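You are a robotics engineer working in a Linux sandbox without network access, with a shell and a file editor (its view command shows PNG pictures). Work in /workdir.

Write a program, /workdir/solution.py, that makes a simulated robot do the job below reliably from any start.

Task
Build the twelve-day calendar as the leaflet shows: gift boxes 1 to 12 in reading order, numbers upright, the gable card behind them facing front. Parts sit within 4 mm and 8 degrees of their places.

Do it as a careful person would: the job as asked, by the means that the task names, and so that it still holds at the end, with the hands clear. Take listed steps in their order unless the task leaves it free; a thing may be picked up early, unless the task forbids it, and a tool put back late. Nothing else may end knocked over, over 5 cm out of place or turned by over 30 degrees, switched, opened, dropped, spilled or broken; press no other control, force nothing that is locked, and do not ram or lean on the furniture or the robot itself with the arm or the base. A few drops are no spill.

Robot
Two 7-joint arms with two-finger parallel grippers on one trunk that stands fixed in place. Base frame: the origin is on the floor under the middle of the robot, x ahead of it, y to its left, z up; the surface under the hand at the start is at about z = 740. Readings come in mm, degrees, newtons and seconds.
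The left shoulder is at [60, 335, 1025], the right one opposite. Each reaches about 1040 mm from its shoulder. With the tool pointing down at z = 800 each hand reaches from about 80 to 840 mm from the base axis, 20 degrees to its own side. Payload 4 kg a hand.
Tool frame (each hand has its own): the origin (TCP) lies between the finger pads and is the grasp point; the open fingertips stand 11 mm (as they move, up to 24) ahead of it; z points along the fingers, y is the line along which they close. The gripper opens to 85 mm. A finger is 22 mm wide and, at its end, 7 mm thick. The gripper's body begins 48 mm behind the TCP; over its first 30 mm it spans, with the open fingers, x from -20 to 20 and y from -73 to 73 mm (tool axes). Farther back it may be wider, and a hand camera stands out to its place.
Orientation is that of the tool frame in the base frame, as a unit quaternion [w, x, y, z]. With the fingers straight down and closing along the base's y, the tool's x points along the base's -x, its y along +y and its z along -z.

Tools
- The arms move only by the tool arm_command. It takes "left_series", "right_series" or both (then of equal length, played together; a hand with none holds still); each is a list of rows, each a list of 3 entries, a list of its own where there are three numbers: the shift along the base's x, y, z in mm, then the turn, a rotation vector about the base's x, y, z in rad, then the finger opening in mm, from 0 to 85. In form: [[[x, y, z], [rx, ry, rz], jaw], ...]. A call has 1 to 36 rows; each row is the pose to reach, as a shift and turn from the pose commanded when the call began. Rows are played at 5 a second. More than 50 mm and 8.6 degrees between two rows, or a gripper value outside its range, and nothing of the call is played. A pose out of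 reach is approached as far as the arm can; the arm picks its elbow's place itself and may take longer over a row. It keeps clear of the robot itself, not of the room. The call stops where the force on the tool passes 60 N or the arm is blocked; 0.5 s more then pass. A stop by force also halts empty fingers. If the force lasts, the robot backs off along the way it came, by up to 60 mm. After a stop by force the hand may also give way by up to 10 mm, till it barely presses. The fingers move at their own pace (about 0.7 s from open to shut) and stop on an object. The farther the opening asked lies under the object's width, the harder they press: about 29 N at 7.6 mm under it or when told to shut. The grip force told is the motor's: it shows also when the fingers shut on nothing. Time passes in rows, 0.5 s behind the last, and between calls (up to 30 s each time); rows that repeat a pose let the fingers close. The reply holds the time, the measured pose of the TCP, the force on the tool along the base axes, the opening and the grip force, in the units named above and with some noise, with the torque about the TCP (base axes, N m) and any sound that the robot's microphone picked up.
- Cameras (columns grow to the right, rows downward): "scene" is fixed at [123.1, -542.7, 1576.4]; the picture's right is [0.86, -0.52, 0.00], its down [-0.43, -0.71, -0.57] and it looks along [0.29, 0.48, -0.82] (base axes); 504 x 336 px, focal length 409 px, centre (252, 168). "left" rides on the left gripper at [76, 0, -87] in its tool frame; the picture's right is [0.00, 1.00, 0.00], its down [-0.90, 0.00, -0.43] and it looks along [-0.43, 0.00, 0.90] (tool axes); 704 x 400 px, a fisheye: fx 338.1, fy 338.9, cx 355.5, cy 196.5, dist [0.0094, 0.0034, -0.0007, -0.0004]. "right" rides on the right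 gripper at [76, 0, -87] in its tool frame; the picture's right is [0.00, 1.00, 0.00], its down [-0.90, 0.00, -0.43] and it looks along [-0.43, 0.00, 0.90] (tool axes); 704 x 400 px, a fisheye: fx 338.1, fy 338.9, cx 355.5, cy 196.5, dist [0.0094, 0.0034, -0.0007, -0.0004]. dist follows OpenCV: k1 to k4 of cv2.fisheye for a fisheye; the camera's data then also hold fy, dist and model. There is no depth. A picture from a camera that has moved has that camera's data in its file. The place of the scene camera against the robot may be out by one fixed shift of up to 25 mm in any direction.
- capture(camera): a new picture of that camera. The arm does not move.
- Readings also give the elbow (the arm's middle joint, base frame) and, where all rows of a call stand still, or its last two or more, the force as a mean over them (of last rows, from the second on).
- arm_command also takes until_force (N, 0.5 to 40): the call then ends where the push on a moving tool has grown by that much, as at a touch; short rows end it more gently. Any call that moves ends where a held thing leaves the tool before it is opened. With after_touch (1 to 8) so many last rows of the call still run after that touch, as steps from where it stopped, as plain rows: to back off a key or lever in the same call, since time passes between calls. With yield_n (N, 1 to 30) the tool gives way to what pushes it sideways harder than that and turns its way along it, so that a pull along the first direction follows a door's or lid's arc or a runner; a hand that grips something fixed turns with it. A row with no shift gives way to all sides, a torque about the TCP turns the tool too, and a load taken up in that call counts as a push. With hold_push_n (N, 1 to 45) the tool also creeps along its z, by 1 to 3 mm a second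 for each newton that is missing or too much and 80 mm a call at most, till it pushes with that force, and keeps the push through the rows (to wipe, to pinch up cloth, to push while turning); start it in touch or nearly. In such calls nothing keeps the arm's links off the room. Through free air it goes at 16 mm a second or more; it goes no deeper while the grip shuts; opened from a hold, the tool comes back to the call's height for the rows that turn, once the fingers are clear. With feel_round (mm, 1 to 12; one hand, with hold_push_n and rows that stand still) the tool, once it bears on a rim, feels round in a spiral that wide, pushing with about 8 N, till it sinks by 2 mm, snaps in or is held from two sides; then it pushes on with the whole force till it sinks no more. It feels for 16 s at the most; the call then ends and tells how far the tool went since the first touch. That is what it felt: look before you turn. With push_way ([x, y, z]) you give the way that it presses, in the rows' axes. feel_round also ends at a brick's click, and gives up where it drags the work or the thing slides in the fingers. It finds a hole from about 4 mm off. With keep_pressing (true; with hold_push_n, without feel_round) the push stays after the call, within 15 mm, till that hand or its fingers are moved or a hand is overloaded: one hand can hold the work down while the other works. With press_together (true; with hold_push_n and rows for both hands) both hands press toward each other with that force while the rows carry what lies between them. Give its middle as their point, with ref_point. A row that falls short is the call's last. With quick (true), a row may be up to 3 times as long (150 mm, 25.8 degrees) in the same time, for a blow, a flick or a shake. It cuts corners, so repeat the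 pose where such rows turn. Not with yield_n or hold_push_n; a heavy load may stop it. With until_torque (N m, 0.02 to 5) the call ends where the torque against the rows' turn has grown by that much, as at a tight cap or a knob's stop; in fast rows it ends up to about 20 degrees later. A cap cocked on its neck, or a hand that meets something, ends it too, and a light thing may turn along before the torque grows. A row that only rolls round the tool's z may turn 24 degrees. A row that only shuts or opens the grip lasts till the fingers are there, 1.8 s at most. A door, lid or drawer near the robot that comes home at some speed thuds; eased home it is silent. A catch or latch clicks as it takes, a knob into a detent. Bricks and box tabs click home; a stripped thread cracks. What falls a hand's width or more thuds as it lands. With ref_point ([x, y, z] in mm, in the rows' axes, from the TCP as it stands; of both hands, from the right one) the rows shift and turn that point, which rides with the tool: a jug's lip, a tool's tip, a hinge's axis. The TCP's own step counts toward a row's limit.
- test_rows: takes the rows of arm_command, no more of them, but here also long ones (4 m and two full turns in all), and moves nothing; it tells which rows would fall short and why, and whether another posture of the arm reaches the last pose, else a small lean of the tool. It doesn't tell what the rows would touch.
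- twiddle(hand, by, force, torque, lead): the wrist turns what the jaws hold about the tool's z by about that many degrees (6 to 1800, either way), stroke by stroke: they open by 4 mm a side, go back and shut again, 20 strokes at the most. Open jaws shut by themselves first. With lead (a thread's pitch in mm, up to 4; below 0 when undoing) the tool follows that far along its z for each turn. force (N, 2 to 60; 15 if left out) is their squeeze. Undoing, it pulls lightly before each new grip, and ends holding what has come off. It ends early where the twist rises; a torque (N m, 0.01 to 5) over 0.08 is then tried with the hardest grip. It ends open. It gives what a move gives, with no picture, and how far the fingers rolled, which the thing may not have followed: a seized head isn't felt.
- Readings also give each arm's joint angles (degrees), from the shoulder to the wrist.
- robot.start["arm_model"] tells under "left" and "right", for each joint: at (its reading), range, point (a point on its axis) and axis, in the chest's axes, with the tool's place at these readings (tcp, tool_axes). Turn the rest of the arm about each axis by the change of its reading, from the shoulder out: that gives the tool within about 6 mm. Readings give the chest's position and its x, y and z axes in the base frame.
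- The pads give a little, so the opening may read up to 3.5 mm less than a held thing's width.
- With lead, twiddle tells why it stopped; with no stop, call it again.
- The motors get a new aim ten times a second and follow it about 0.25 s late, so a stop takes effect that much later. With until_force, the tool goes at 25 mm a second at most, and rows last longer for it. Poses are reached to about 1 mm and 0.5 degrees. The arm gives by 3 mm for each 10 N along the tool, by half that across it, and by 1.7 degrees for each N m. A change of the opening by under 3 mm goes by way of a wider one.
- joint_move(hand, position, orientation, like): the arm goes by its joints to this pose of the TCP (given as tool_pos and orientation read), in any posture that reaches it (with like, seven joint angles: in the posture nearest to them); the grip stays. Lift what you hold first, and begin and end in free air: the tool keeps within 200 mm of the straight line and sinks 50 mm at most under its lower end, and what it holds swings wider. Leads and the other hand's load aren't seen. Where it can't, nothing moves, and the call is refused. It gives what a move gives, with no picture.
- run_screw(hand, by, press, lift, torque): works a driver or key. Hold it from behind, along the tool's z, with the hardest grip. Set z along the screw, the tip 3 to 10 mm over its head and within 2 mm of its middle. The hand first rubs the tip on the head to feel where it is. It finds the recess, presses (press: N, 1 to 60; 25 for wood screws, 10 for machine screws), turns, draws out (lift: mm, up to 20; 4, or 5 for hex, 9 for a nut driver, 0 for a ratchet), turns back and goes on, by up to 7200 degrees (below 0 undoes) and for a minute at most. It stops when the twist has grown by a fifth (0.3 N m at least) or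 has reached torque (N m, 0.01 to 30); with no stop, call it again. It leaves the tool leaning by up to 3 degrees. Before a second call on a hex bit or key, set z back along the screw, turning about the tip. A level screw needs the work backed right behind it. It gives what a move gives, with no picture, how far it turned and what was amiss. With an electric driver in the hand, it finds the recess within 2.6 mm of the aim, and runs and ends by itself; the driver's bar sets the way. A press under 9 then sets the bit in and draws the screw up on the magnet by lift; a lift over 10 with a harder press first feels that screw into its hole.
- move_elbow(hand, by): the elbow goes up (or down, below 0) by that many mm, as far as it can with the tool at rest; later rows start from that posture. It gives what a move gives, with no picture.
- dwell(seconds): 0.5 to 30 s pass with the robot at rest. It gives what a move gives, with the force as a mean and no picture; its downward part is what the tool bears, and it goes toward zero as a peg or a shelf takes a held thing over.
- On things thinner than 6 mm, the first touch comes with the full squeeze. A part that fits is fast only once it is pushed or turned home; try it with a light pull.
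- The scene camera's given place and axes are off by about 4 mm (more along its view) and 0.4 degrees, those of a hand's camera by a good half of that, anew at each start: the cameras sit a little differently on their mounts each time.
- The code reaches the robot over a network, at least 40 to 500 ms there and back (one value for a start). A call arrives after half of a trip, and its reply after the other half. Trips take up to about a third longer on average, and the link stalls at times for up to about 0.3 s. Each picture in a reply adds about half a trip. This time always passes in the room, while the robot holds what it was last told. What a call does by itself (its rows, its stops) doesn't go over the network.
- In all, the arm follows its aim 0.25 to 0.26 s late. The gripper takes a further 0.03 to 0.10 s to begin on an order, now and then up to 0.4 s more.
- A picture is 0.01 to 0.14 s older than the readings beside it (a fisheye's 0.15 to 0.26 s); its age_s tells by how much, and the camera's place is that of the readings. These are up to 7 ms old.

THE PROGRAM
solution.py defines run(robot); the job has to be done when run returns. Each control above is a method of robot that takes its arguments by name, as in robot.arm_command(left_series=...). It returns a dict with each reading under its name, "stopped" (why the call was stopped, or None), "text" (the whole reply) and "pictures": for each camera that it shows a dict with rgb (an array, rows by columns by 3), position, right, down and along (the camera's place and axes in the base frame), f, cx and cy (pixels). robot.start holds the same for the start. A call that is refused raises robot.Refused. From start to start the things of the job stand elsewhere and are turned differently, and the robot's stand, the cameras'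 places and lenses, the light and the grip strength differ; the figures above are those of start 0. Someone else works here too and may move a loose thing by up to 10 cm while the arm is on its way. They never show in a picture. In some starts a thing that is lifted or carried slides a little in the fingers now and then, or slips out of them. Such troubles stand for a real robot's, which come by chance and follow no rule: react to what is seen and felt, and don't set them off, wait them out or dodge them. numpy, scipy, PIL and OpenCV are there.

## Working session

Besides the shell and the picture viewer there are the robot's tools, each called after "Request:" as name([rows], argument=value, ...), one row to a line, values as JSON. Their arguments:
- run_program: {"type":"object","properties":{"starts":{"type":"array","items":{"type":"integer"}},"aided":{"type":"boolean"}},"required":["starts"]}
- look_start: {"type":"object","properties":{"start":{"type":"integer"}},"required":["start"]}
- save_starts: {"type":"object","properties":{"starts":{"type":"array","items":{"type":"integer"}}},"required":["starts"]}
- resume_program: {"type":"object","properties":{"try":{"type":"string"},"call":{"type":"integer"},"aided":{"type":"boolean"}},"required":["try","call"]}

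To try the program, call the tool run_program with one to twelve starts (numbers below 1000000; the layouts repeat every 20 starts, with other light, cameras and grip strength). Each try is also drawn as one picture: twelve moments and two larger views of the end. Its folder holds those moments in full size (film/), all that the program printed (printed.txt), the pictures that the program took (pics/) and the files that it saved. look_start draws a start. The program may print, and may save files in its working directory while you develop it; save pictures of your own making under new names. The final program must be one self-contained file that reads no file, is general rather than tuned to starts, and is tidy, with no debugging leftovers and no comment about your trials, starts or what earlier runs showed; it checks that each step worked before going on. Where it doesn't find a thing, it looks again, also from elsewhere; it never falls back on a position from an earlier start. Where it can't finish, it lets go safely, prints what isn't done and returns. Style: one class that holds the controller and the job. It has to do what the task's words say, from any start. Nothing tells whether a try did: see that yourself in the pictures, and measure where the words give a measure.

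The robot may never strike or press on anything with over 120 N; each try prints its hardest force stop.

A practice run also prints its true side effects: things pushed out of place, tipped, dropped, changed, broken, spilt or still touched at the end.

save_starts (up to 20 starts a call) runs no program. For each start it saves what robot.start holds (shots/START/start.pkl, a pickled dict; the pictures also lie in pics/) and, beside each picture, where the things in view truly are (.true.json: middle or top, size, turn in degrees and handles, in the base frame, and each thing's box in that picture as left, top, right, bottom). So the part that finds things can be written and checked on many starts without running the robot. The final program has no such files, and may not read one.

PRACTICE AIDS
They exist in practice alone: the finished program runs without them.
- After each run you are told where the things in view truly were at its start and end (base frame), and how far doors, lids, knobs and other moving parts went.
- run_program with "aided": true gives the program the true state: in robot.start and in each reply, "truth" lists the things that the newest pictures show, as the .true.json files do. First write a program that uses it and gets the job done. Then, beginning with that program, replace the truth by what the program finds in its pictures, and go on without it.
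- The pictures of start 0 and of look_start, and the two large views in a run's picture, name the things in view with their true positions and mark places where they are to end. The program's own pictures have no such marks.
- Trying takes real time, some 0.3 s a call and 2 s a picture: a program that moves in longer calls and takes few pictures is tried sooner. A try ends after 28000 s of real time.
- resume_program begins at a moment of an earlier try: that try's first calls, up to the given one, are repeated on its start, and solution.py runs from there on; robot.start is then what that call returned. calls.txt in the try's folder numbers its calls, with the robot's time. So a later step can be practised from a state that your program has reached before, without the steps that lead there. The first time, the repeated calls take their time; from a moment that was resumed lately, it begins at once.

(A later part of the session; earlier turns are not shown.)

```bash
cd /workdir; cat > dev/mont.py <<'EOF'
import sys, cv2, numpy as np
def mont(files, out, cols=2, scale=1.0, gamma=1.0, crop=None):
    ims=[]
    for f in files:
        im = cv2.imread(f) if isinstance(f,str) else f
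        if crop: im = im[crop[1]:crop[3], crop[0]:crop[2]]
        if gamma!=1: im=(255*(im/255.)**gamma).astype(np.uint8)
        if scale!=1: im=cv2.resize(im,None,fx=scale,fy=scale,interpolation=cv2.INTER_CUBIC if scale>1 else cv2.INTER_AREA)
        ims.append(im)
    H=max(i.shape[0] for i in ims); W=max(i.shape[1] for i in ims)
    ims=[cv2.copyMakeBorder(i,0,H-i.shape[0],0,W-i.shape[1],cv2.BORDER_CONSTANT) for i in ims]
    while len(ims)%cols: ims.append(np.zeros_like(ims[0]))
    cv2.imwrite(out,np.vstack([np.hstack(ims[i:i+cols]) for i in range(0,len(ims),cols)]))
EOF
python3 -c "
import sys; sys.path.insert(0,'dev')
from mont import *
d='runs/004_start0/'
mont([d+n+'.png' for n in ['f1','f2']],'view/a.png',1,2,0.6)
mont([d+n+'.png' for n in ['r1','r2','r9','r10']],'view/b.png',2,1.3)
import pickle
for s in range(20):
    d=pickle.load(open(f'shots/{s}/start.pkl','rb'))
    print(s,d['left_joint angles'],d['right_joint angles'],d['pictures']['scene']['f'],d['pictures']['right']['f'],d['pictures']['right']['cx'])
"
```

```text
0 [2.4, 33.4, -37.2, 73.0, 19.8, 79.9, 141.7] [27.7, 33.7, 52.1, 81.1, -26.6, 78.0, -154.9] 409.4 338.1 355.5
1 [134.4, -45.0, 79.7, 89.8, 44.6, 97.4, 128.4] [7.1, 19.7, -31.0, 78.1, 10.0, 84.9, 142.5] 461.6 338.1 355.5
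2 [2.0, 10.8, -23.0, 86.2, 4.2, 83.9, 154.9] [12.0, 20.8, -26.5, 77.9, 9.2, 83.4, 142.0] 461.6 338.1 355.5
3 [16.6, 21.4, -22.7, 71.8, 8.1, 88.3, 141.9] [29.8, 29.0, 65.1, 84.0, -26.3, 83.5, -144.6] 373.3 338.1 355.5
4 [-12.4, 26.6, -39.3, 88.5, 17.4, 71.1, 150.4] [-26.6, 30.3, -61.6, 86.2, 26.9, 79.5, 143.4] 325.2 338.1 355.5
5 [-4.4, 19.6, -41.9, 86.7, 13.2, 78.7, 141.6] [-32.3, 35.7, -70.7, 91.6, 34.4, 77.5, 137.2] 423.7 338.1 355.5
6 [-18.7, 29.8, -51.6, 86.6, 23.8, 75.1, 144.6] [-19.7, 30.5, -55.9, 83.0, 25.3, 79.7, 143.0] 461.6 338.1 355.5
7 [20.1, 23.7, -20.2, 75.8, 8.1, 81.8, 140.1] [-50.5, 33.0, -88.3, 87.7, 33.0, 90.9, 143.2] 461.6 338.1 355.5
8 [0.2, 31.6, -36.2, 76.3, 18.5, 77.9, 143.9] [-25.2, 33.0, -64.7, 84.3, 29.9, 81.4, 139.7] 461.6 338.1 355.5
9 [-12.5, 23.1, -33.8, 90.9, 13.4, 70.1, 156.2] [-34.4, 34.9, -78.7, 82.2, 34.2, 90.0, 138.0] 432.6 338.1 355.5
10 [39.7, 18.0, -5.0, 85.7, 1.6, 76.3, 135.1] [-41.2, 33.9, -81.6, 86.3, 33.5, 88.4, 140.2] 351.0 338.1 355.5
11 [12.2, 35.9, -29.2, 67.0, 16.8, 81.1, 140.8] [121.5, -39.2, 77.6, 92.5, 38.4, 95.8, 137.2] 461.6 338.1 355.5
12 [-32.7, 27.1, -81.5, 87.2, 26.7, 88.7, 131.5] [-7.0, 18.6, -44.3, 84.0, 13.0, 82.7, 142.5] 461.6 338.1 355.5
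13 [-1.7, 13.8, -31.0, 87.1, 7.1, 81.1, 150.3] [-31.9, 34.7, -69.9, 90.6, 33.1, 78.1, 138.3] 339.4 338.1 355.5
14 [-17.1, 25.6, -47.7, 80.4, 18.9, 82.2, 149.7] [-18.2, 30.7, -55.0, 82.0, 25.1, 80.2, 142.9] 398.3 338.1 355.5
15 [28.8, 26.9, 49.5, 89.4, -21.0, 73.4, -156.4] [23.0, 23.5, -16.8, 72.0, 6.7, 85.4, 141.0] 461.6 338.1 355.5
16 [-5.6, 22.9, -29.3, 82.3, 11.2, 77.7, 155.7] [-23.7, 31.2, -64.1, 78.4, 27.8, 87.1, 141.8] 461.6 338.1 355.5
17 [-38.4, 25.0, -67.9, 83.9, 23.1, 86.3, 151.0] [10.0, 36.1, -31.2, 70.0, 18.1, 78.6, 140.2] 461.6 338.1 355.5
18 [17.4, 22.2, -21.9, 75.0, 8.1, 84.3, 141.3] [-44.8, 31.5, -82.7, 85.1, 31.3, 90.4, 143.7] 386.2 338.1 355.5
19 [11.9, 18.0, -22.5, 79.4, 6.8, 84.0, 145.9] [-45.7, 30.5, -82.5, 84.3, 30.3, 91.1, 145.0] 340.6 338.1 355.5
```

View /workdir/view/a.png

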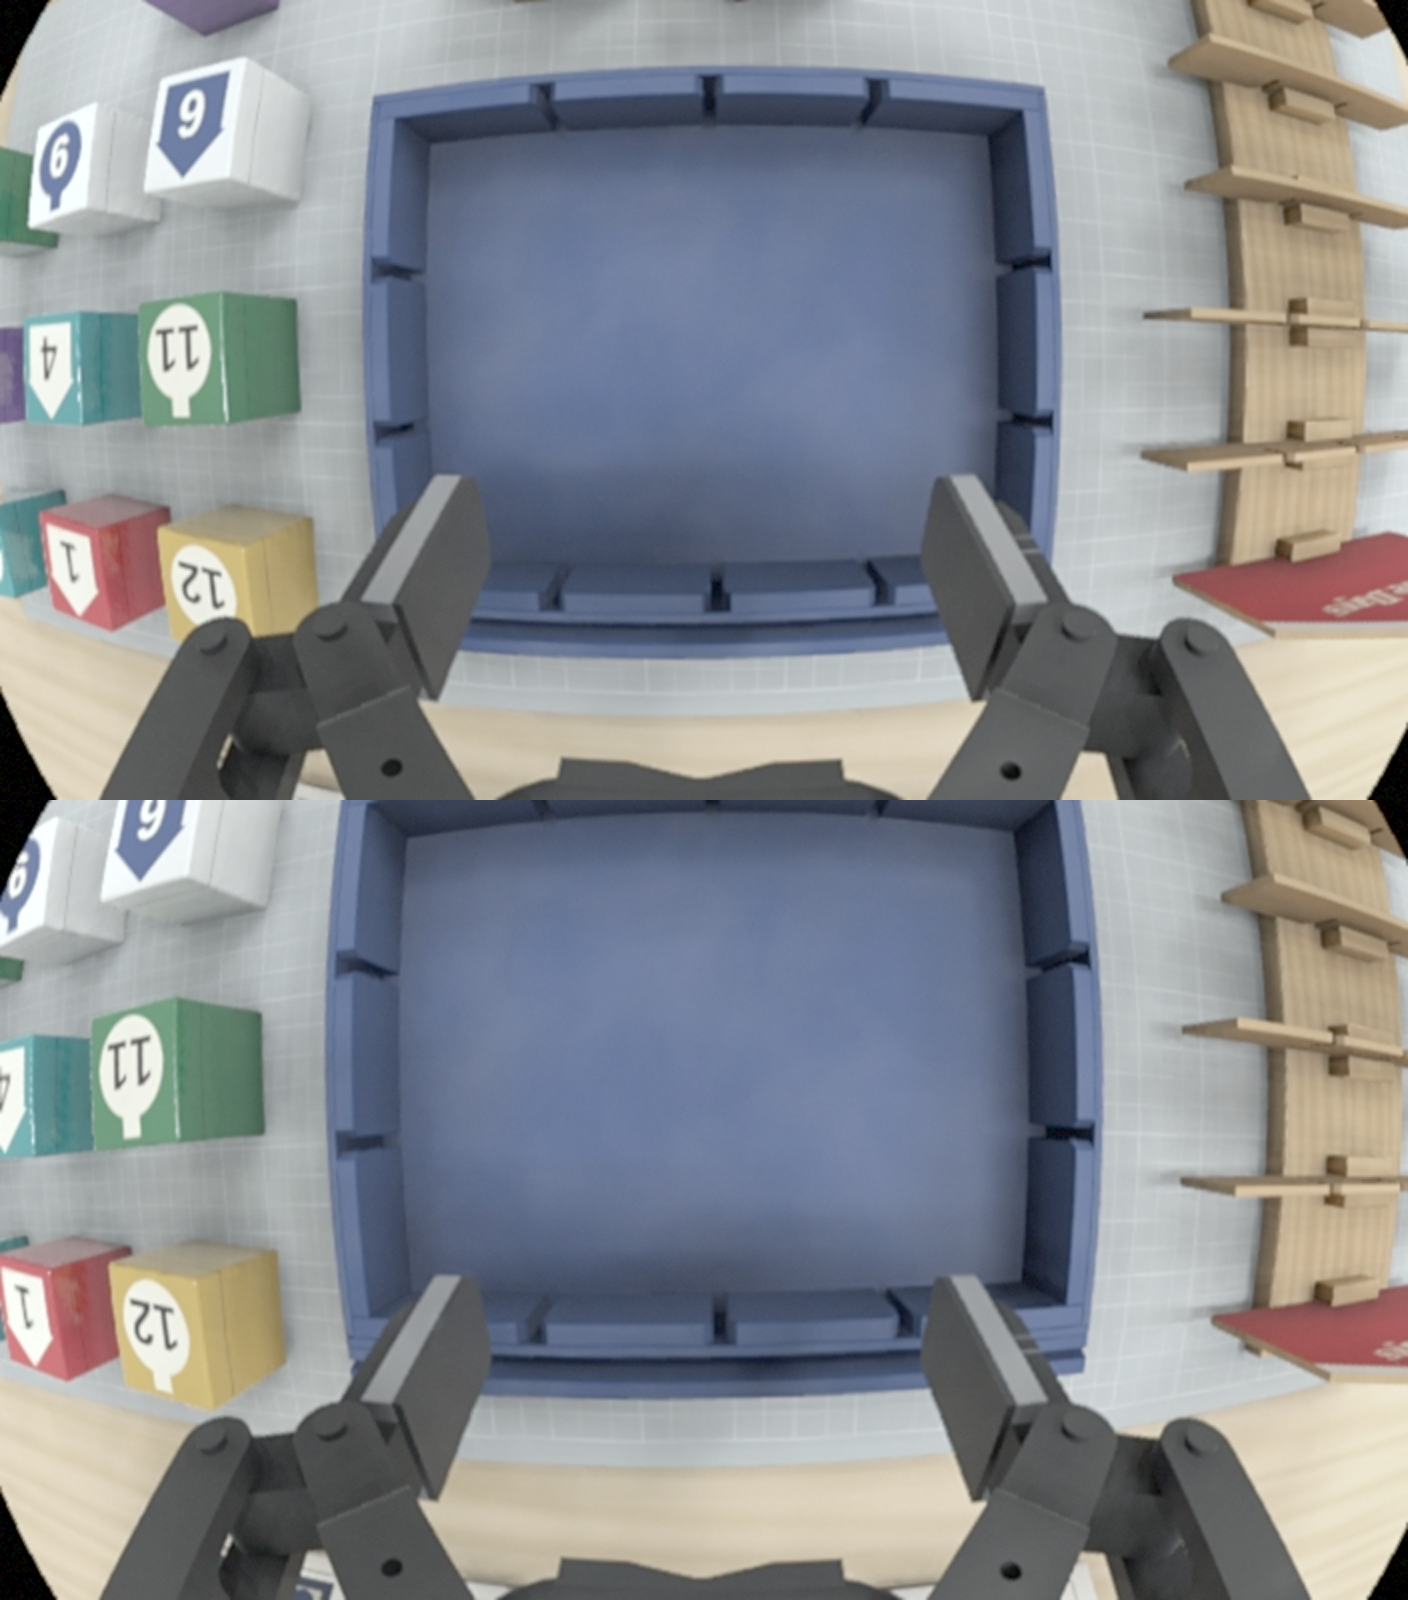

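View /workdir/view/b.png

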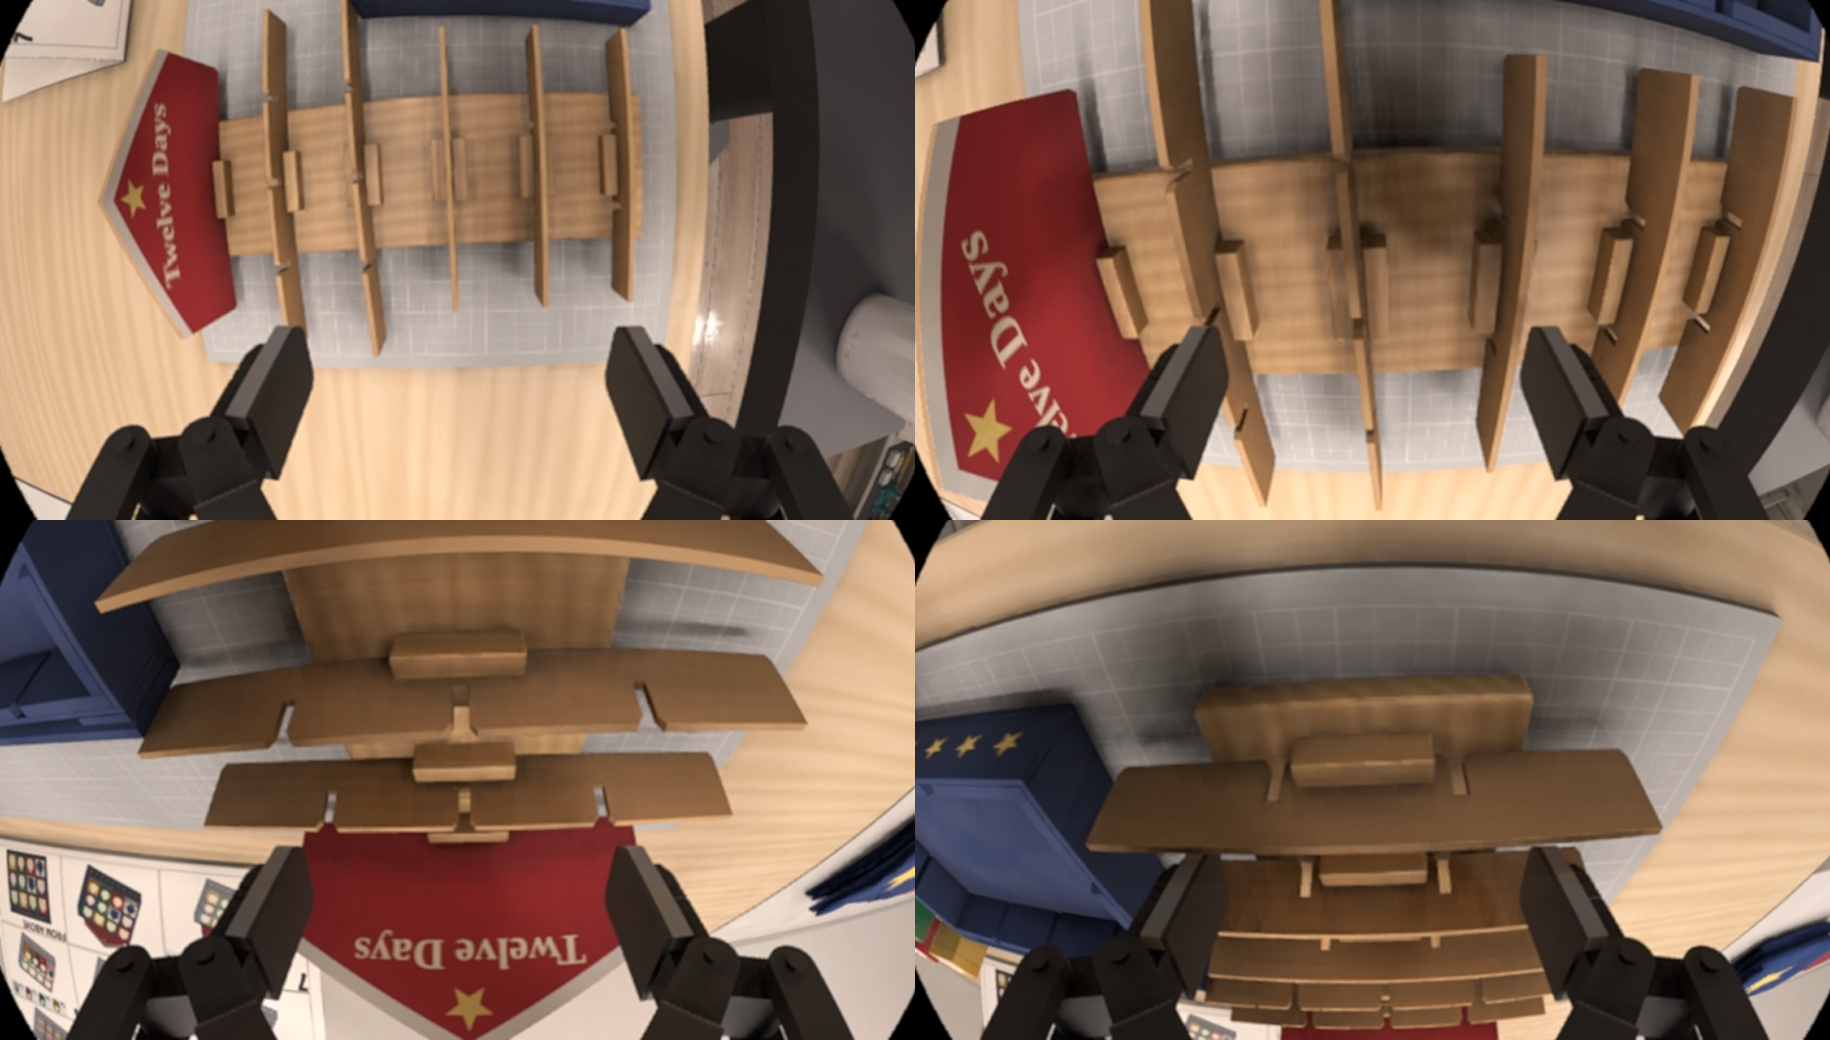

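```bash
cd /workdir; df -h . | tail -1; head -5 runs/004_start0/calls.txt | cut -c1-250; cat runs/004_start0/pics/007_right.json 2>/dev/null; ls runs/004_start0/pics | head -12; cat > dev/collect.py <<'EOF'
import numpy as np, cv2, pickle
from scipy.spatial.transform import Rotation as Rot
DOWN = np.diag([-1.0, 1.0, -1.0])
def rz(d): return Rot.from_euler('z', d, degrees=True).as_matrix()
def ry(d): return Rot.from_euler('y', d, degrees=True).as_matrix()
class B:
    def __init__(s, robot):
        s.r = robot; s.last = robot.start; s.jaw = {'left': 85., 'right': 85.}; s.log = {}
    def pose(s, h):
        q = s.last[h + '_orientation']
        return np.array(s.last[h + '_tool_pos'], float), Rot.from_quat([q[1], q[2], q[3], q[0]]).as_matrix()
    def ang(s, R):
        a = Rot.from_matrix(R @ DOWN).as_euler('ZYX', degrees=True); a[0] %= 360; return a
    def move(s, h, p, yaw, tilt=0, jaw=None, step=45., **kw):
        if jaw is not None: s.jaw[h] = jaw
        while True:
            p0, R0 = s.pose(h); a0 = s.ang(R0); da = np.array([yaw, tilt, 0]) - a0
            d = np.array(p, float) - p0
            n = int(max(1, np.ceil(np.linalg.norm(d) / step), np.ceil(np.linalg.norm(da) / 8)))
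            m = min(n, 20)
            rows = [[(d * k / n).tolist(), Rot.from_matrix(Rot.from_euler('ZYX', a0 + da * k / n, degrees=True).as_matrix() @ DOWN @ R0.T).as_rotvec().tolist(), float(s.jaw[h])] for k in range(1, m + 1)]
            if m == n: rows += [rows[-1]] * 2
            s.last = s.r.arm_command(**{h + '_series': rows}, **kw)
            if m == n or s.last['stopped']: break
        if s.last['stopped']: print('stopped', s.last['stopped'])
        return s.last
    def snap(s, h, name):
        rep = s.r.capture(camera=h)
        pic = dict(rep['pictures'][h]); rgb = pic.pop('rgb')
        s.log[name] = dict(pic=pic, hand=h, truth=rep.get('truth'), last={k: v for k, v in s.last.items() if k != 'pictures'})
        cv2.imwrite(name + '.png', rgb[:, :, ::-1])
        pickle.dump(s.log, open('log.pkl', 'wb'))
SH = {'left': np.array([60, 335, 1025.]), 'right': np.array([60, -335, 1025.])}
def run(robot):
    b = B(robot)
    T = robot.start['truth']
    fr = [t for t in T if t['name'] == 'calendar frame'][0]; F = np.array(fr['centre'])
    card = np.array([t for t in T if t['name'] == 'gable card'][0]['centre'])
    park = {'left': [400, 330, 1030], 'right': [400, -330, 1030]}
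    for h in ('left', 'right'):
        try:
            b.last = robot.joint_move(hand=h, position=park[h], orientation=[0, 1, 0, 0], like=[0, 5, 0, 100, 0, 75, 0])
            print(h, b.last['clock'], b.last[h + '_joint angles'], b.last[h + '_tool_pos'], b.last['stopped'])
        except robot.Refused as e:
            print('refused', e); return
    def view(h, name, cam, yaw, tilt):
        R = rz(yaw) @ ry(tilt) @ DOWN
        p = np.array(cam, float) - R @ np.array([76., 0, -87])
        assert p[2] > 855, p
        w = p - 310 * R[:, 2] - SH[h]
        while np.linalg.norm(w) > 705:
            p[:2] -= 3 * w[:2] / np.linalg.norm(w[:2]); w = p - 310 * R[:, 2] - SH[h]
        r = b.move(h, p, yaw, tilt)
        b.snap(h, name)
        print(name, b.last[h + '_joint angles'], np.round(b.pose(h)[0] - p, 1), np.round(b.ang(b.pose(h)[1]) - [yaw, tilt, 0], 2), b.last[h + '_elbow'])
    for h in ('left', 'right'):
        sg = 1 if h == 'left' else -1
        view(h, h + '_s0', [600, sg * 200, 1130], 180, 5)
        for i, (yaw, tilt, z) in enumerate([(180, 10, 1000), (90, 10, 1000), (90, -10, 970), (180, 0, 960), (270, 10, 1000), (270, -10, 970)]):
            off = rz(yaw) @ np.array([-1, 0, 0]) * (z - 782) * np.tan(np.radians(12 - tilt))
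            view(h, f'{h}_f{i}', [F[0] + off[0], F[1] + off[1], z], yaw, tilt)
        if h == 'left':
            b.move(h, [F[0] - 50, F[1] + 30, 950], 270)
            view(h, 'left_r0', [card[0] - 110, card[1] + 30, 1050], 270, 5)
            view(h, 'left_r1', [card[0] - 90, card[1], 1050], 180, 5)
            view(h, 'left_r2', [card[0] - 110, card[1] - 30, 1050], 90, 5)
            view(h, 'left_r3', [card[0] - 100, card[1] - 50, 1000], 90, 5)
            view(h, 'left_r4', [card[0] - 200, card[1] - 50, 970], 90, 5)
        else:
            view(h, 'right_b0', [card[0] - 40, card[1] - 510, 1030], 180, 5)
            view(h, 'right_b1', [card[0] - 170, card[1] - 450, 1030], 180, 5)
            view(h, 'right_b2', [card[0] - 190, card[1] - 280, 1030], 180, 5)
            view(h, 'right_b3', [card[0] - 110, card[1] - 450, 1000], 270, 5)
            view(h, 'right_b4', [card[0] - 110, card[1] - 550, 1000], 90, 5)
        p = b.pose(h)[0]; b.move(h, [p[0], p[1], 980], 180)
        b.move(h, park[h], 180)
    b.snap('scene', 'scene')
EOF
cp dev/collect.py solution.py
```

```text
/dev/vda        252G  1.5G   80G   2% /
1 1.6 s arm_command
2 4.0 s arm_command
3 5.3 s arm_command
4 6.6 s dwell
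5 6.8 s capture
000_left.json
000_left.png
000_right.json
000_right.png
000_scene.json
000_scene.png
006_right.json
006_right.png
009_right.json
009_right.png
013_right.json
013_right.png
```

Request:
run_program(starts=[1,0], aided=true)

```text
start 1: the program ran to its end; ended at 95 s after 57 calls; force stops 0; side effects: none; picture: runs/005_start1/film.png
truly, at the start (base frame, mm): calendar frame middle [636.0, 125.0, 764.0], turned -89.0 degrees; long divider middle [615.0, 380.0, 773.0], turned -89.0 degrees; long divider middle [665.0, 381.0, 773.0], turned -89.0 degrees; short divider middle [465.0, 377.0, 773.0], turned -89.0 degrees; short divider middle [515.0, 378.0, 773.0], turned -89.0 degrees; short divider middle [565.0, 379.0, 773.0], turned -89.0 degrees; gable card middle [715.0, 382.0, 812.0], turned -89.0 degrees; gift box middle [727.0, -117.0, 769.0], turned 178.0 degrees; gift box middle [556.0, -211.0, 769.0], turned -89.0 degrees; gift box middle [466.0, 62.0, 769.0], turned 6.0 degrees; gift box middle [634.0, -130.0, 769.0], turned -90.0 degrees; gift box middle [485.0, -77.0, 769.0], turned 155.0 degrees; gift box middle [553.0, -51.0, 769.0], turned -91.0 degrees; gift box middle [716.0, -208.0, 769.0], turned -176.0 degrees; gift box middle [636.0, -210.0, 769.0], turned -92.0 degrees; gift box middle [554.0, -131.0, 769.0], turned -87.0 degrees
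truly, at the end (base frame, mm): calendar frame middle [636.0, 125.0, 764.0], turned -89.0 degrees; long divider middle [615.0, 380.0, 773.0], turned -89.0 degrees; long divider middle [665.0, 381.0, 773.0], turned -89.0 degrees; short divider middle [465.0, 377.0, 773.0], turned -89.0 degrees; short divider middle [515.0, 378.0, 773.0], turned -89.0 degrees; short divider middle [565.0, 379.0, 773.0], turned -89.0 degrees; gable card middle [715.0, 382.0, 812.0], turned -89.0 degrees; gift box middle [727.0, -117.0, 769.0], turned 178.0 degrees; gift box middle [556.0, -211.0, 769.0], turned -89.0 degrees; gift box middle [466.0, 62.0, 769.0], turned 6.0 degrees; gift box middle [634.0, -130.0, 769.0], turned -90.0 degrees; gift box middle [485.0, -77.0, 769.0], turned 155.0 degrees; gift box middle [553.0, -51.0, 769.0], turned -91.0 degrees; gift box middle [716.0, -208.0, 769.0], turned -176.0 degrees; gift box middle [636.0, -210.0, 769.0], turned -92.0 degrees; gift box middle [554.0, -131.0, 769.0], turned -87.0 degrees
] [0.24 0.33 0.14] [290.1, 245.0, 1366.3]
left_f1 [-5.2, 48.4, -32.2, 67.2, 15.5, 67.1, 67.4] [-0.4 -0.1  0.3] [-0.07 -0.34  0.07] [375.3, 364.4, 1305.5]
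left_f2 [13.7, 52.4, -22.1, 55.6, 26.1, 80.3, 55.8] [-0.4  0.7  0.4] [0.07 0.43 0.16] [382.3, 258.9, 1281.0]
left_f3 [17.2, 45.0, -6.9, 71.9, 5.6, 63.6, -24.6] [ 0.2 -0.   0.2] [ 0.   -0.11 -0.11] [345.9, 248.7, 1323.7]
left_f4 [34.7, 55.6, 19.2, 46.2, -6.9, 83.9, -112.0] [-0.7 -0.2 -1.1] [-0.1  -0.18 -0.25] [350.7, 138.1, 1260.6]
left_f5 [21.1, 46.4, 10.6, 64.9, -18.5, 67.5, -97.0] [0.4 0.2 0.4] [-0.12  0.35  0.42] [345.0, 225.7, 1312.7]
left_r0 [11.6, 36.4, 18.9, 73.4, -6.4, 71.4, -84.3] [ 0.3  0.2 -0.4] [0.09 0.11 0.25] [307.1, 283.2, 1360.3]
left_r1 [-9.7, 26.8, -4.5, 88.9, 1.5, 59.5, 5.1] [-1.1  0.5  0.4] [-0.1   0.04  0.22] [247.6, 368.7, 1399.2]
left_r2 [-26.3, 40.5, -27.9, 69.3, 13.5, 74.0, 90.4] [ 0.5 -0.2 -1. ] [ 0.23 -0.3  -0.31] [300.9, 455.4, 1346.5]
left_r3 [-23.9, 43.9, -27.1, 72.4, 14.6, 67.9, 88.2] [-0.5  0.1  0.2] [-0.25 -0.06 -0.09] [323.7, 455.3, 1330.3]
left_r4 [-30.5, 35.4, -28.3, 96.0, 13.7, 53.6, 88.1] [ 0.9  0.7 -0. ] [0.26 0.02 0.34] [264.8, 461.7, 1370.1]
right_s0 [14.4, 22.2, -2.5, 80.7, 2.3, 72.6, -17.5] [ 0.2  0.1 -0.5] [-0.35 -0.3  -0.13] [213.9, -295.3, 1416.5]
right_f0 [43.9, 55.3, -0.4, 45.4, 7.8, 72.2, -46.0] [ 0.1  0.5 -0.4] [0.01 0.1  0.12] [313.6, -94.8, 1262.2]
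right_f1 [48.8, 59.7, 16.8, 36.6, -6.5, 91.4, -128.9] [ 0.5 -0.2  1. ] [0.16 0.23 0.01] [304.2, -60.8, 1238.5]
right_f2 [38.2, 59.4, 9.3, 37.5, -16.8, 78.0, -120.9] [-0.9 -0.   0.2] [ 0.35 -0.31 -0.28] [350.8, -108.4, 1235.4]
right_f3 [40.5, 62.1, 1.4, 34.9, -1.1, 83.1, -39.8] [ 0.1 -0.8  0.6] [-0.11  0.    0.23] [345.2, -93.1, 1223.0]
right_f4 [25.3, 60.7, -20.9, 36.8, 9.8, 78.4, 53.4] [ 0.4  0.4 -0.6] [-0.17  0.31 -0.1 ] [395.4, -179.7, 1234.6]
right_f5 [37.3, 61.1, -12.6, 34.9, 18.4, 91.9, 45.4] [-0.2 -0.2 -0.2] [ 0.07 -0.3   0.07] [356.4, -108.4, 1229.3]
right_b0 [22.1, 38.5, 2.0, 71.8, 0.4, 64.9, -20.6] [-0.1  0.5  0.5] [ 0.1   0.16 -0.22] [306.5, -236.7, 1353.5]
right_b1 [34.7, 27.6, 1.7, 91.4, 2.2, 57.0, -34.7] [-0.3 -0.9 -0.2] [-0.35 -0.19 -0.13] [224.2, -223.7, 1395.8]
right_b2 [50.2, 40.3, 1.5, 68.4, 3.3, 68.2, -50.3] [ 0.   0.5 -0.9] [0.02 0.04 0.34] [237.5, -122.1, 1345.8]
right_b3 [4.6, 44.4, -24.4, 70.4, 13.2, 66.4, 62.6] [ 1.  -0.1  0.6] [-0.08  0.02 -0.  ] [353.6, -313.5, 1325.7]
right_b4 [36.4, 47.2, 24.6, 63.1, -13.5, 74.4, -104.8] [-0.6 -0.5  0.7] [ 0.24 -0.06 -0.07] [313.0, -150.6, 1308.3]

start 0: the program ran to its end; ended at 103 s after 57 calls; force stops 0; side effects: none; picture: runs/005_start0/film.png
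truly, at the start (base frame, mm): calendar frame middle [521.0, -61.0, 764.0], turned -89.0 degrees; long divider middle [500.0, 194.0, 773.0], turned -89.0 degrees; long divider middle [550.0, 195.0, 773.0], turned -89.0 degrees; short divider middle [350.0, 191.0, 773.0], turned -89.0 degrees; short divider middle [400.0, 192.0, 773.0], turned -89.0 degrees; short divider middle [450.0, 193.0, 773.0], turned -89.0 degrees; gable card middle [600.0, 195.0, 812.0], turned -89.0 degrees; gift box middle [599.0, -315.0, 769.0], turned -94.0 degrees; gift box middle [440.0, -397.0, 769.0], turned -89.0 degrees; gift box middle [367.0, -113.0, 769.0], turned 91.0 degrees; gift box middle [519.0, -316.0, 769.0], turned -90.0 degrees; gift box middle [353.0, -264.0, 769.0], turned -85.0 degrees; gift box middle [438.0, -237.0, 769.0], turned -91.0 degrees; gift box middle [600.0, -395.0, 769.0], turned -176.0 degrees; gift box middle [520.0, -396.0, 769.0], turned -92.0 degrees; gift box middle [439.0, -317.0, 769.0], turned -87.0 degrees
truly, at the end (base frame, mm): calendar frame middle [521.0, -61.0, 764.0], turned -89.0 degrees; long divider middle [500.0, 194.0, 773.0], turned -89.0 degrees; long divider middle [550.0, 195.0, 773.0], turned -89.0 degrees; short divider middle [350.0, 191.0, 773.0], turned -89.0 degrees; short divider middle [400.0, 192.0, 773.0], turned -89.0 degrees; short divider middle [450.0, 193.0, 773.0], turned -89.0 degrees; gable card middle [600.0, 195.0, 812.0], turned -89.0 degrees; gift box middle [599.0, -315.0, 769.0], turned -94.0 degrees; gift box middle [440.0, -397.0, 769.0], turned -89.0 degrees; gift box middle [367.0, -113.0, 769.0], turned 91.0 degrees; gift box middle [519.0, -316.0, 769.0], turned -90.0 degrees; gift box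 middle [353.0, -264.0, 769.0], turned -85.0 degrees; gift box middle [438.0, -237.0, 769.0], turned -91.0 degrees; gift box middle [600.0, -395.0, 769.0], turned -176.0 degrees; gift box middle [520.0, -396.0, 769.0], turned -92.0 degrees; gift box middle [439.0, -317.0, 769.0], turned -87.0 degrees
3] [-0.03  0.1  -0.35] [239.0, 151.5, 1358.1]
left_f1 [12.3, 44.4, -36.1, 77.7, 19.4, 58.9, 42.3] [ 1.5  0.3 -1.2] [-0.23 -0.1   0.14] [347.7, 274.4, 1328.7]
left_f2 [32.9, 53.6, -26.2, 54.3, 27.4, 84.0, 34.4] [-0.8 -0.4  0.8] [-0.05  0.1  -0.32] [345.4, 152.0, 1276.8]
left_f3 [37.3, 45.3, -9.9, 72.1, 7.7, 63.3, -48.1] [ 0.3  1.  -2.3] [ 0.34 -0.23  0.11] [305.7, 153.5, 1321.4]
left_f4 [51.4, 59.5, 15.2, 37.0, -5.4, 91.6, -132.3] [-0.7  1.1  0.5] [-0.16  0.39 -0.01] [291.0, 49.8, 1235.9]
left_f5 [41.2, 43.7, 7.7, 70.1, -15.3, 61.3, -119.3] [-0.2 -0.4  0.8] [0.24 0.02 0.06] [283.0, 143.9, 1327.4]
left_r0 [35.5, 26.9, 16.0, 89.2, -2.9, 66.5, -109.9] [-1.7 -1.5  0.5] [ 0.08 -0.14  0.  ] [220.4, 219.7, 1398.9]
left_r1 [17.8, 15.9, -3.5, 106.1, 3.6, 53.4, -23.3] [ 1.8  0.5 -2. ] [ 0.11  0.04 -0.11] [170.5, 300.5, 1431.3]
left_r2 [-8.4, 24.3, -24.8, 95.6, 5.9, 60.8, 72.9] [-0.3  0.5 -0. ] [-0.   -0.05 -0.08] [229.7, 361.1, 1409.8]
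left_r3 [-4.4, 29.9, -23.6, 97.1, 8.2, 54.1, 69.0] [ 1.  -1.3  0.5] [0.01 0.03 0.16] [266.2, 351.8, 1394.4]
left_r4 [-4.8, 22.4, -25.2, 118.1, 7.0, 40.2, 66.1] [-1.  -0.2 -1.5] [0.01 0.03 0.16] [215.6, 348.5, 1415.7]
right_s0 [13.4, 22.2, -4.5, 80.5, 3.5, 72.7, -18.3] [0.5 1.4 0.8] [0.13 0.04 0.23] [216.5, -299.8, 1416.2]
right_f0 [34.3, 27.8, -3.9, 99.9, 11.2, 45.2, -45.2] [-1.7 -1.9 -0.9] [-0.21 -0.24  0.21] [225.8, -223.5, 1395.3]
right_f1 [48.7, 46.3, 20.1, 65.8, -5.9, 75.2, -122.1] [1.5 0.9 0.8] [ 0.05  0.14 -0.4 ] [266.3, -102.0, 1310.7]
right_f2 [33.3, 36.2, 11.5, 85.3, -19.1, 56.7, -103.8] [1.1 0.  0.3] [0.06 0.18 0.24] [272.9, -196.2, 1366.8]
right_f3 [28.5, 36.0, -6.5, 90.1, 4.8, 54.3, -36.3] [-2.1 -0.3 -0.4] [ 0.23 -0.    0.23] [280.7, -215.8, 1364.7]
right_f4 [-3.3, 38.6, -37.6, 89.4, 16.5, 54.9, 54.1] [ 1.1  0.3 -0.1] [ 0.07 -0.1  -0.16] [318.1, -352.2, 1355.5]
right_f5 [19.3, 43.8, -27.0, 75.4, 27.0, 73.0, 39.1] [-0.1 -0.6 -1. ] [-0.4   0.1  -0.13] [337.8, -242.4, 1332.9]
right_b0 [-4.6, 20.5, -9.1, 103.5, 4.4, 51.4, -6.3] [0.1 2.2 0.1] [0.11 0.04 0.01] [205.4, -346.2, 1419.8]
right_b1 [2.8, 6.1, -12.7, 123.2, 3.7, 46.1, -17.6] [ 0.6 -2.6  0.1] [0.23 0.04 0.01] [103.1, -335.3, 1442.9]
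right_b2 [27.3, 15.2, -20.6, 112.0, 11.7, 51.0, -54.3] [-2.   0.9  2.2] [0.01 0.04 0.23] [157.4, -287.4, 1430.0]
right_b3 [-35.1, 35.2, -49.8, 100.3, 25.5, 57.3, 66.5] [ 1.6  0.5 -2. ] [-0.41 -0.14 -0.18] [250.0, -472.1, 1370.5]
right_b4 [10.8, 26.1, 2.6, 100.7, 4.5, 54.3, -100.9] [ 0.3 -0.1 -1. ] [ 0.26 -0.14  0.34] [243.4, -297.9, 1401.4]
```

```bash
cd /workdir; ls runs
```

```text
002_start1
003_start0
004_start0
005_start0
005_start1
```

```bash
cd /workdir; cat > dev/vis.py <<'EOF'
import numpy as np, cv2, pickle
from scipy.spatial.transform import Rotation as Rot
from scipy.optimize import least_squares
def rz(d): return Rot.from_euler('z', d, degrees=True).as_matrix()
def load(run):
    L = pickle.load(open(f'{run}/log.pkl', 'rb')); V = {}
    for n, e in L.items():
        p = e['pic']; v = dict(p); v['rgb'] = cv2.imread(f'{run}/{n}.png')[:, :, ::-1].copy(); v['hand'] = e['hand']
        R = np.array([p['right'], p['down'], p['along']]).T; u, _, vt = np.linalg.svd(R)
        v['R0'] = v['R'] = u @ vt; v['p0'] = v['p'] = np.array(p['position']); v['truth'] = e['truth']; v['last'] = e['last']; v['name'] = n
        V[n] = v
    return V
def cal(v, c):
    v['R'] = v['R0'] @ Rot.from_rotvec(np.radians(c[3:6])).as_matrix(); v['p'] = v['p0'] + v['R0'] @ c[:3]
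def proj(v, P):
    q = (np.asarray(P, float) - v['p']) @ v['R']
    if 'dist' not in v: return q[..., :2] / q[..., 2:] * v['f'] + [v['cx'], v['cy']]
    r = np.hypot(q[..., 0], q[..., 1]) + 1e-9; t = np.arctan2(r, q[..., 2]); k = v['dist']; t2 = t * t
    s = t * (1 + t2 * (k[0] + t2 * (k[1] + t2 * (k[2] + t2 * k[3])))) / r
    return np.stack([v['f'] * s * q[..., 0] + v['cx'], v['fy'] * s * q[..., 1] + v['cy']], -1)
def rect(v, o, ex, ey, xr, yr, res):
    xs = np.arange(xr[0], xr[1] + 1e-6, res); ys = np.arange(yr[1], yr[0] - 1e-6, -res)
    P = np.array(o) + xs[None, :, None] * np.array(ex) + ys[:, None, None] * np.array(ey)
    uv = proj(v, P).astype(np.float32)
    return cv2.remap(v['rgb'], uv[..., 0], uv[..., 1], cv2.INTER_CUBIC)
EOF
cat > dev/t1.py <<'EOF'
import sys; sys.path.insert(0,'dev')
from vis import *; from mont import *
from scipy.ndimage import map_coordinates
def sil(v, pose, size, z0, z1):
    R = rz(pose[3]); o = np.array([pose[0], pose[1], pose[2]])
    c = (v['p'] - o) @ R; out = []
    for ax in (0, 1):
        for sg in (-1, 1):
            z = z0 if c[ax] * sg > size[ax] / 2 else z1
            t = np.arange(-size[1 - ax] / 2 + 5, size[1 - ax] / 2 - 4, 3.)
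            P = np.zeros((len(t), 3)); P[:, ax] = sg * size[ax] / 2; P[:, 1 - ax] = t; P[:, 2] = z
            d = np.zeros(3); d[1 - ax] = 1; n = np.zeros(3); n[ax] = sg
            out.append((P, np.tile(d, (len(t), 1)), np.tile(n, (len(t), 1))))
    return [np.vstack(x) for x in zip(*out)]
def fit(V, pose, free_size=False, intr=False):
    x = np.r_[pose, np.zeros(12), 0, 0, 0, 0, 0, 0,0,0]
    for v in V: v['f0']=(v['f'],v['fy'],v['cx'],v['cy'])
    def setup(x):
        for v in V:
            cal(v, x[4:10] if v['hand'] == 'left' else x[10:16])
            v['f']=v['f0'][0]*(1+x[19]/100);v['fy']=v['f0'][1]*(1+x[19]/100);v['cx']=v['f0'][2]+x[20];v['cy']=v['f0'][3]+x[21]
    W = lambda x, P: (P * [1 + x[17] / 211, 1 + x[18] / 174, 1]) @ rz(x[3]).T + x[:3]
    for rng in (14, 8, 4, 3):
        setup(x); obs = []
        for v in V:
            P, D, N = sil(v, x[:4], (211, 174), 0, 36)
            uv = proj(v, W(x, P)); t = proj(v, W(x, P + D)) - uv; t /= np.linalg.norm(t, axis=1)[:, None]
            n = np.c_[t[:, 1], -t[:, 0]]; n *= np.sign(((proj(v, W(x, P + N)) - uv) * n).sum(1))[:, None]
            s = np.arange(-rng - 3, rng + 3.01, .5); S = uv[:, None] + s[None, :, None] * n[:, None]
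            im = v['rgb'].astype(float)
            g = map_coordinates(im[..., 0], [S[..., 1], S[..., 0]], order=1)
            from scipy.ndimage import gaussian_filter1d
            dg = gaussian_filter1d(g, 1.5, axis=1, order=1); dg[:, :6] = 0; dg[:, -6:] = 0
            k = dg.argmax(1).clip(1, len(s) - 2); i = np.arange(len(k))
            a, b, c = dg[i, k - 1], dg[i, k], dg[i, k + 1]
            off = s[k] + .5 * .5 * (a - c) / (a - 2 * b + c - 1e-9)
            ok = (b > 4) & (uv[:, 0] > 15) & (uv[:, 0] < 690) & (uv[:, 1] > 6) & ((uv[:, 1] < 230) | ((abs(uv[:, 0] - 355) < 95) & (uv[:, 1] < 360)))
            obs.append((v, P[ok], (uv + off[:, None] * n)[ok], n[ok]))
        def res(x, split=False):
            setup(x); r = [((proj(v, W(x, P)) - m) * n).sum(1) + x[16] for v, P, m, n in obs]
            if split: return r
            return np.r_[np.concatenate(r), x[4:16] / np.tile([3, 3, 3, .3, .3, .3], 2) * .5, x[17:19] * (0.01 if free_size else 100), x[19:22]*(0.01 if intr else 100), x[22:]]
        x = least_squares(res, x, loss='soft_l1', f_scale=.3).x
    for (v, P, m, n), r in zip(obs, res(x, True)):
        top=P[:,2]>1
        print(v['name'], len(r), 'mad %.2f' % np.median(abs(r)), 'top %.2f' % np.median(r[top]), 'bot %.2f'%(np.median(r[~top]) if (~top).any() else 0), end=' | ')
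    print(); print(np.round(x, 2)); return x
if __name__ == '__main__':
  for run, pose in (('runs/005_start0', [521, -61, 746, -89]), ('runs/005_start1', [636, 125, 746, -89])):
    for fs, it in ((False, False), (False, True)):
        V = load(run)
        x = fit([v for n, v in V.items() if '_f' in n], np.array(pose, float), fs, it)
        if not it: pickle.dump(x, open(run + '/x.pkl', 'wb'))
EOF
python3 dev/t1.py
```

```text
left_f0 151 mad 0.28 top -0.06 bot 0.00 | left_f1 149 mad 0.19 top 0.05 bot 0.00 | left_f2 156 mad 0.26 top -0.03 bot 0.00 | left_f3 133 mad 0.18 top -0.01 bot 0.00 | left_f4 146 mad 0.44 top 0.11 bot 0.00 | left_f5 158 mad 0.44 top 0.28 bot 0.00 | right_f0 153 mad 0.15 top 0.09 bot 0.00 | right_f1 154 mad 0.19 top 0.05 bot 0.00 | right_f2 161 mad 0.24 top -0.02 bot 0.00 | right_f3 138 mad 0.17 top -0.01 bot 0.00 | right_f4 150 mad 0.44 top -0.12 bot 0.00 | right_f5 160 mad 0.74 top -0.15 bot 0.00 | 
[ 5.2046e+02 -6.1420e+01  7.4598e+02 -8.9150e+01  1.3100e+00 -1.4900e+00
  1.8400e+00 -2.4000e-01  1.0000e-02  7.0000e-02  1.1100e+00  2.9700e+00
 -3.3600e+00 -1.3000e-01  4.0000e-02  2.0000e-01  1.7000e-01 -0.0000e+00
  0.0000e+00 -0.0000e+00  0.0000e+00 -0.0000e+00  0.0000e+00  0.0000e+00]
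left_f0 151 mad 0.23 top -0.07 bot 0.00 | left_f1 149 mad 0.22 top 0.08 bot 0.00 | left_f2 157 mad 0.29 top -0.05 bot 0.00 | left_f3 133 mad 0.16 top 0.01 bot 0.00 | left_f4 146 mad 0.46 top 0.08 bot 0.00 | left_f5 158 mad 0.47 top 0.24 bot 0.00 | right_f0 154 mad 0.20 top 0.04 bot 0.00 | right_f1 154 mad 0.19 top 0.04 bot 0.00 | right_f2 161 mad 0.23 top -0.02 bot 0.00 | right_f3 138 mad 0.14 top 0.01 bot 0.00 | right_f4 151 mad 0.43 top -0.15 bot 0.00 | right_f5 161 mad 0.71 top -0.21 bot 0.00 | 
[ 5.2048e+02 -6.1410e+01  7.4600e+02 -8.9090e+01  1.3800e+00 -1.8900e+00
  3.4600e+00  1.1000e-01  1.6000e-01  2.0000e-02  1.2400e+00  2.6600e+00
 -1.6700e+00  2.4000e-01  1.8000e-01  1.6000e-01  5.4000e-01  0.0000e+00
 -0.0000e+00 -9.0000e-01  8.9000e-01 -2.8100e+00  0.0000e+00  0.0000e+00]
left_f0 150 mad 0.17 top -0.07 bot 0.00 | left_f1 152 mad 0.26 top -0.19 bot 0.00 | left_f2 157 mad 0.15 top 0.08 bot 0.00 | left_f3 136 mad 0.28 top 0.08 bot 0.00 | left_f4 143 mad 0.23 top -0.18 bot 0.00 | left_f5 157 mad 0.17 top 0.13 bot 0.00 | right_f0 151 mad 0.14 top 0.05 bot 0.00 | right_f1 135 mad 0.16 top 0.00 bot 0.17 | right_f2 164 mad 0.16 top -0.13 bot 0.00 | right_f3 142 mad 0.13 top 0.00 bot 0.00 | right_f4 150 mad 0.19 top 0.08 bot 0.00 | right_f5 136 mad 0.11 top 0.01 bot 0.00 | 
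[ 6.3654e+02  1.2459e+02  7.4501e+02 -8.9080e+01 -1.5800e+00 -1.5300e+00
  1.3900e+00 -1.4000e-01  2.2000e-01  8.0000e-02  1.0300e+00 -5.1000e-01
 -7.4000e-01 -2.2000e-01 -2.0000e-02  2.2000e-01  1.0000e-02 -0.0000e+00
  0.0000e+00  0.0000e+00 -0.0000e+00 -0.0000e+00  0.0000e+00  0.0000e+00]
left_f0 150 mad 0.17 top -0.03 bot 0.00 | left_f1 152 mad 0.26 top -0.19 bot 0.00 | left_f2 157 mad 0.15 top 0.07 bot 0.00 | left_f3 136 mad 0.29 top 0.10 bot 0.00 | left_f4 142 mad 0.21 top -0.17 bot 0.00 | left_f5 157 mad 0.16 top 0.13 bot 0.00 | right_f0 151 mad 0.13 top 0.07 bot 0.00 | right_f1 135 mad 0.15 top 0.08 bot 0.20 | right_f2 164 mad 0.16 top -0.15 bot 0.00 | right_f3 142 mad 0.13 top -0.01 bot 0.00 | right_f4 150 mad 0.19 top 0.05 bot 0.00 | right_f5 136 mad 0.10 top -0.00 bot 0.00 | 
[ 6.3654e+02  1.2457e+02  7.4507e+02 -8.9130e+01 -1.8400e+00 -1.9500e+00
  1.3000e-01 -1.0000e-02  3.0000e-02  1.2000e-01  1.0200e+00 -9.3000e-01
 -2.0400e+00 -9.0000e-02 -2.7000e-01  2.4000e-01 -5.0000e-02 -0.0000e+00
  0.0000e+00  5.3000e-01 -1.4100e+00 -1.3300e+00  0.0000e+00  0.0000e+00]
```

```bash
cd /workdir; cat > dev/t2.py <<'EOF'
import sys; sys.path.insert(0,'dev')
from vis import *; from mont import *
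np.set_printoptions(suppress=True,linewidth=200)
for run in ('runs/005_start0','runs/005_start1'):
    V=load(run)
    for n,v in V.items():
        h=v['hand']
        if h=='scene' or '_f' not in n: continue
        q=v['last'][h+'_orientation']; R=Rot.from_quat([q[1],q[2],q[3],q[0]]).as_matrix(); p=np.array(v['last'][h+'_tool_pos'])
        Rm=R.T@v['R0']
        N=Rot.from_euler('y',-25.5,degrees=True).as_matrix()@np.array([[0,1,0],[-1,0,0],[0,0,1.]]).T
        print(n,np.round(R.T@(v['p0']-p),2),np.round(np.degrees(Rot.from_matrix(N.T@Rm).as_rotvec()),2),v['age_s'])
V=load('runs/005_start0'); x=pickle.load(open('runs/005_start0/x.pkl','rb'))
ims=[]
for n in ('right_f3','right_f5','left_f2','left_f0'):
    v=V[n]; cal(v,x[4:10] if v['hand']=='left' else x[10:16]); R=rz(x[3])
    im=rect(v,x[:3]+[0,0,36],R[:,0],R[:,1],(-115,115),(-95,95),0.25)
    im=np.clip(255*(im/160.)**0.7,0,255).astype(np.uint8)[:,:,::-1].copy()
    for t in range(-110,111,10):
        cv2.line(im,(int((t+115)*4),0),(int((t+115)*4),10+10*(t%50==0)),(0,0,255),1)
    for t in range(-90,91,10):
        cv2.line(im,(0,int((95-t)*4)),(10+10*(t%50==0),int((95-t)*4)),(0,0,255),1)
    ims.append(im)
mont(ims,'view/a.png',2)
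EOF
python3 dev/t2.py
```

```text
left_f0 [ 75.17   0.64 -87.28] [0.09 0.05 0.1 ] 0.204
left_f1 [ 75.98   0.87 -86.93] [ 0.01 -0.08 -0.15] 0.198
left_f2 [ 75.95   0.53 -87.16] [ 0.02  0.04 -0.12] 0.203
left_f3 [ 74.65   0.62 -87.1 ] [ 0.07 -0.1  -0.01] 0.229
left_f4 [ 75.08  -0.69 -86.78] [0.05 0.05 0.05] 0.199
left_f5 [ 75.03  -0.74 -86.61] [-0.01  0.06  0.05] 0.224
right_f0 [ 75.35   0.4  -87.7 ] [ 0.13 -0.07 -0.1 ] 0.21
right_f1 [ 76.08   0.14 -86.87] [ 0.05 -0.02 -0.03] 0.214
right_f2 [ 76.12   0.06 -87.36] [ 0.01  0.   -0.13] 0.185
right_f3 [ 75.5    0.25 -87.2 ] [ 0.01 -0.1   0.02] 0.189
right_f4 [ 75.28   0.23 -87.06] [ 0.05 -0.04  0.01] 0.202
right_f5 [ 75.08   0.09 -87.51] [0.03 0.11 0.01] 0.197
left_f0 [ 75.65   0.76 -86.64] [ 0.03 -0.03  0.16] 0.228
left_f1 [ 76.57  -0.17 -86.99] [-0.04 -0.11  0.02] 0.231
left_f2 [ 76.41  -0.16 -86.92] [-0.   -0.1   0.15] 0.233
left_f3 [ 75.83   1.03 -86.85] [ 0.06 -0.08  0.15] 0.26
left_f4 [ 75.23   0.21 -86.95] [-0.06  0.04  0.09] 0.23
left_f5 [ 75.23   0.45 -86.64] [-0.1  -0.04  0.08] 0.251
right_f0 [ 76.34   0.29 -87.57] [0.08 0.   0.06] 0.209
right_f1 [ 76.04  -0.21 -86.88] [-0.02 -0.1   0.05] 0.213
right_f2 [ 75.99  -0.27 -87.41] [-0.02 -0.05  0.13] 0.201
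right_f3 [ 76.1  -0.  -87.5] [ 0.13 -0.04  0.06] 0.204
right_f4 [ 75.28   0.28 -87.54] [-0.01  0.02  0.12] 0.198
right_f5 [ 75.31   0.23 -87.27] [0.04 0.02 0.07] 0.196
```

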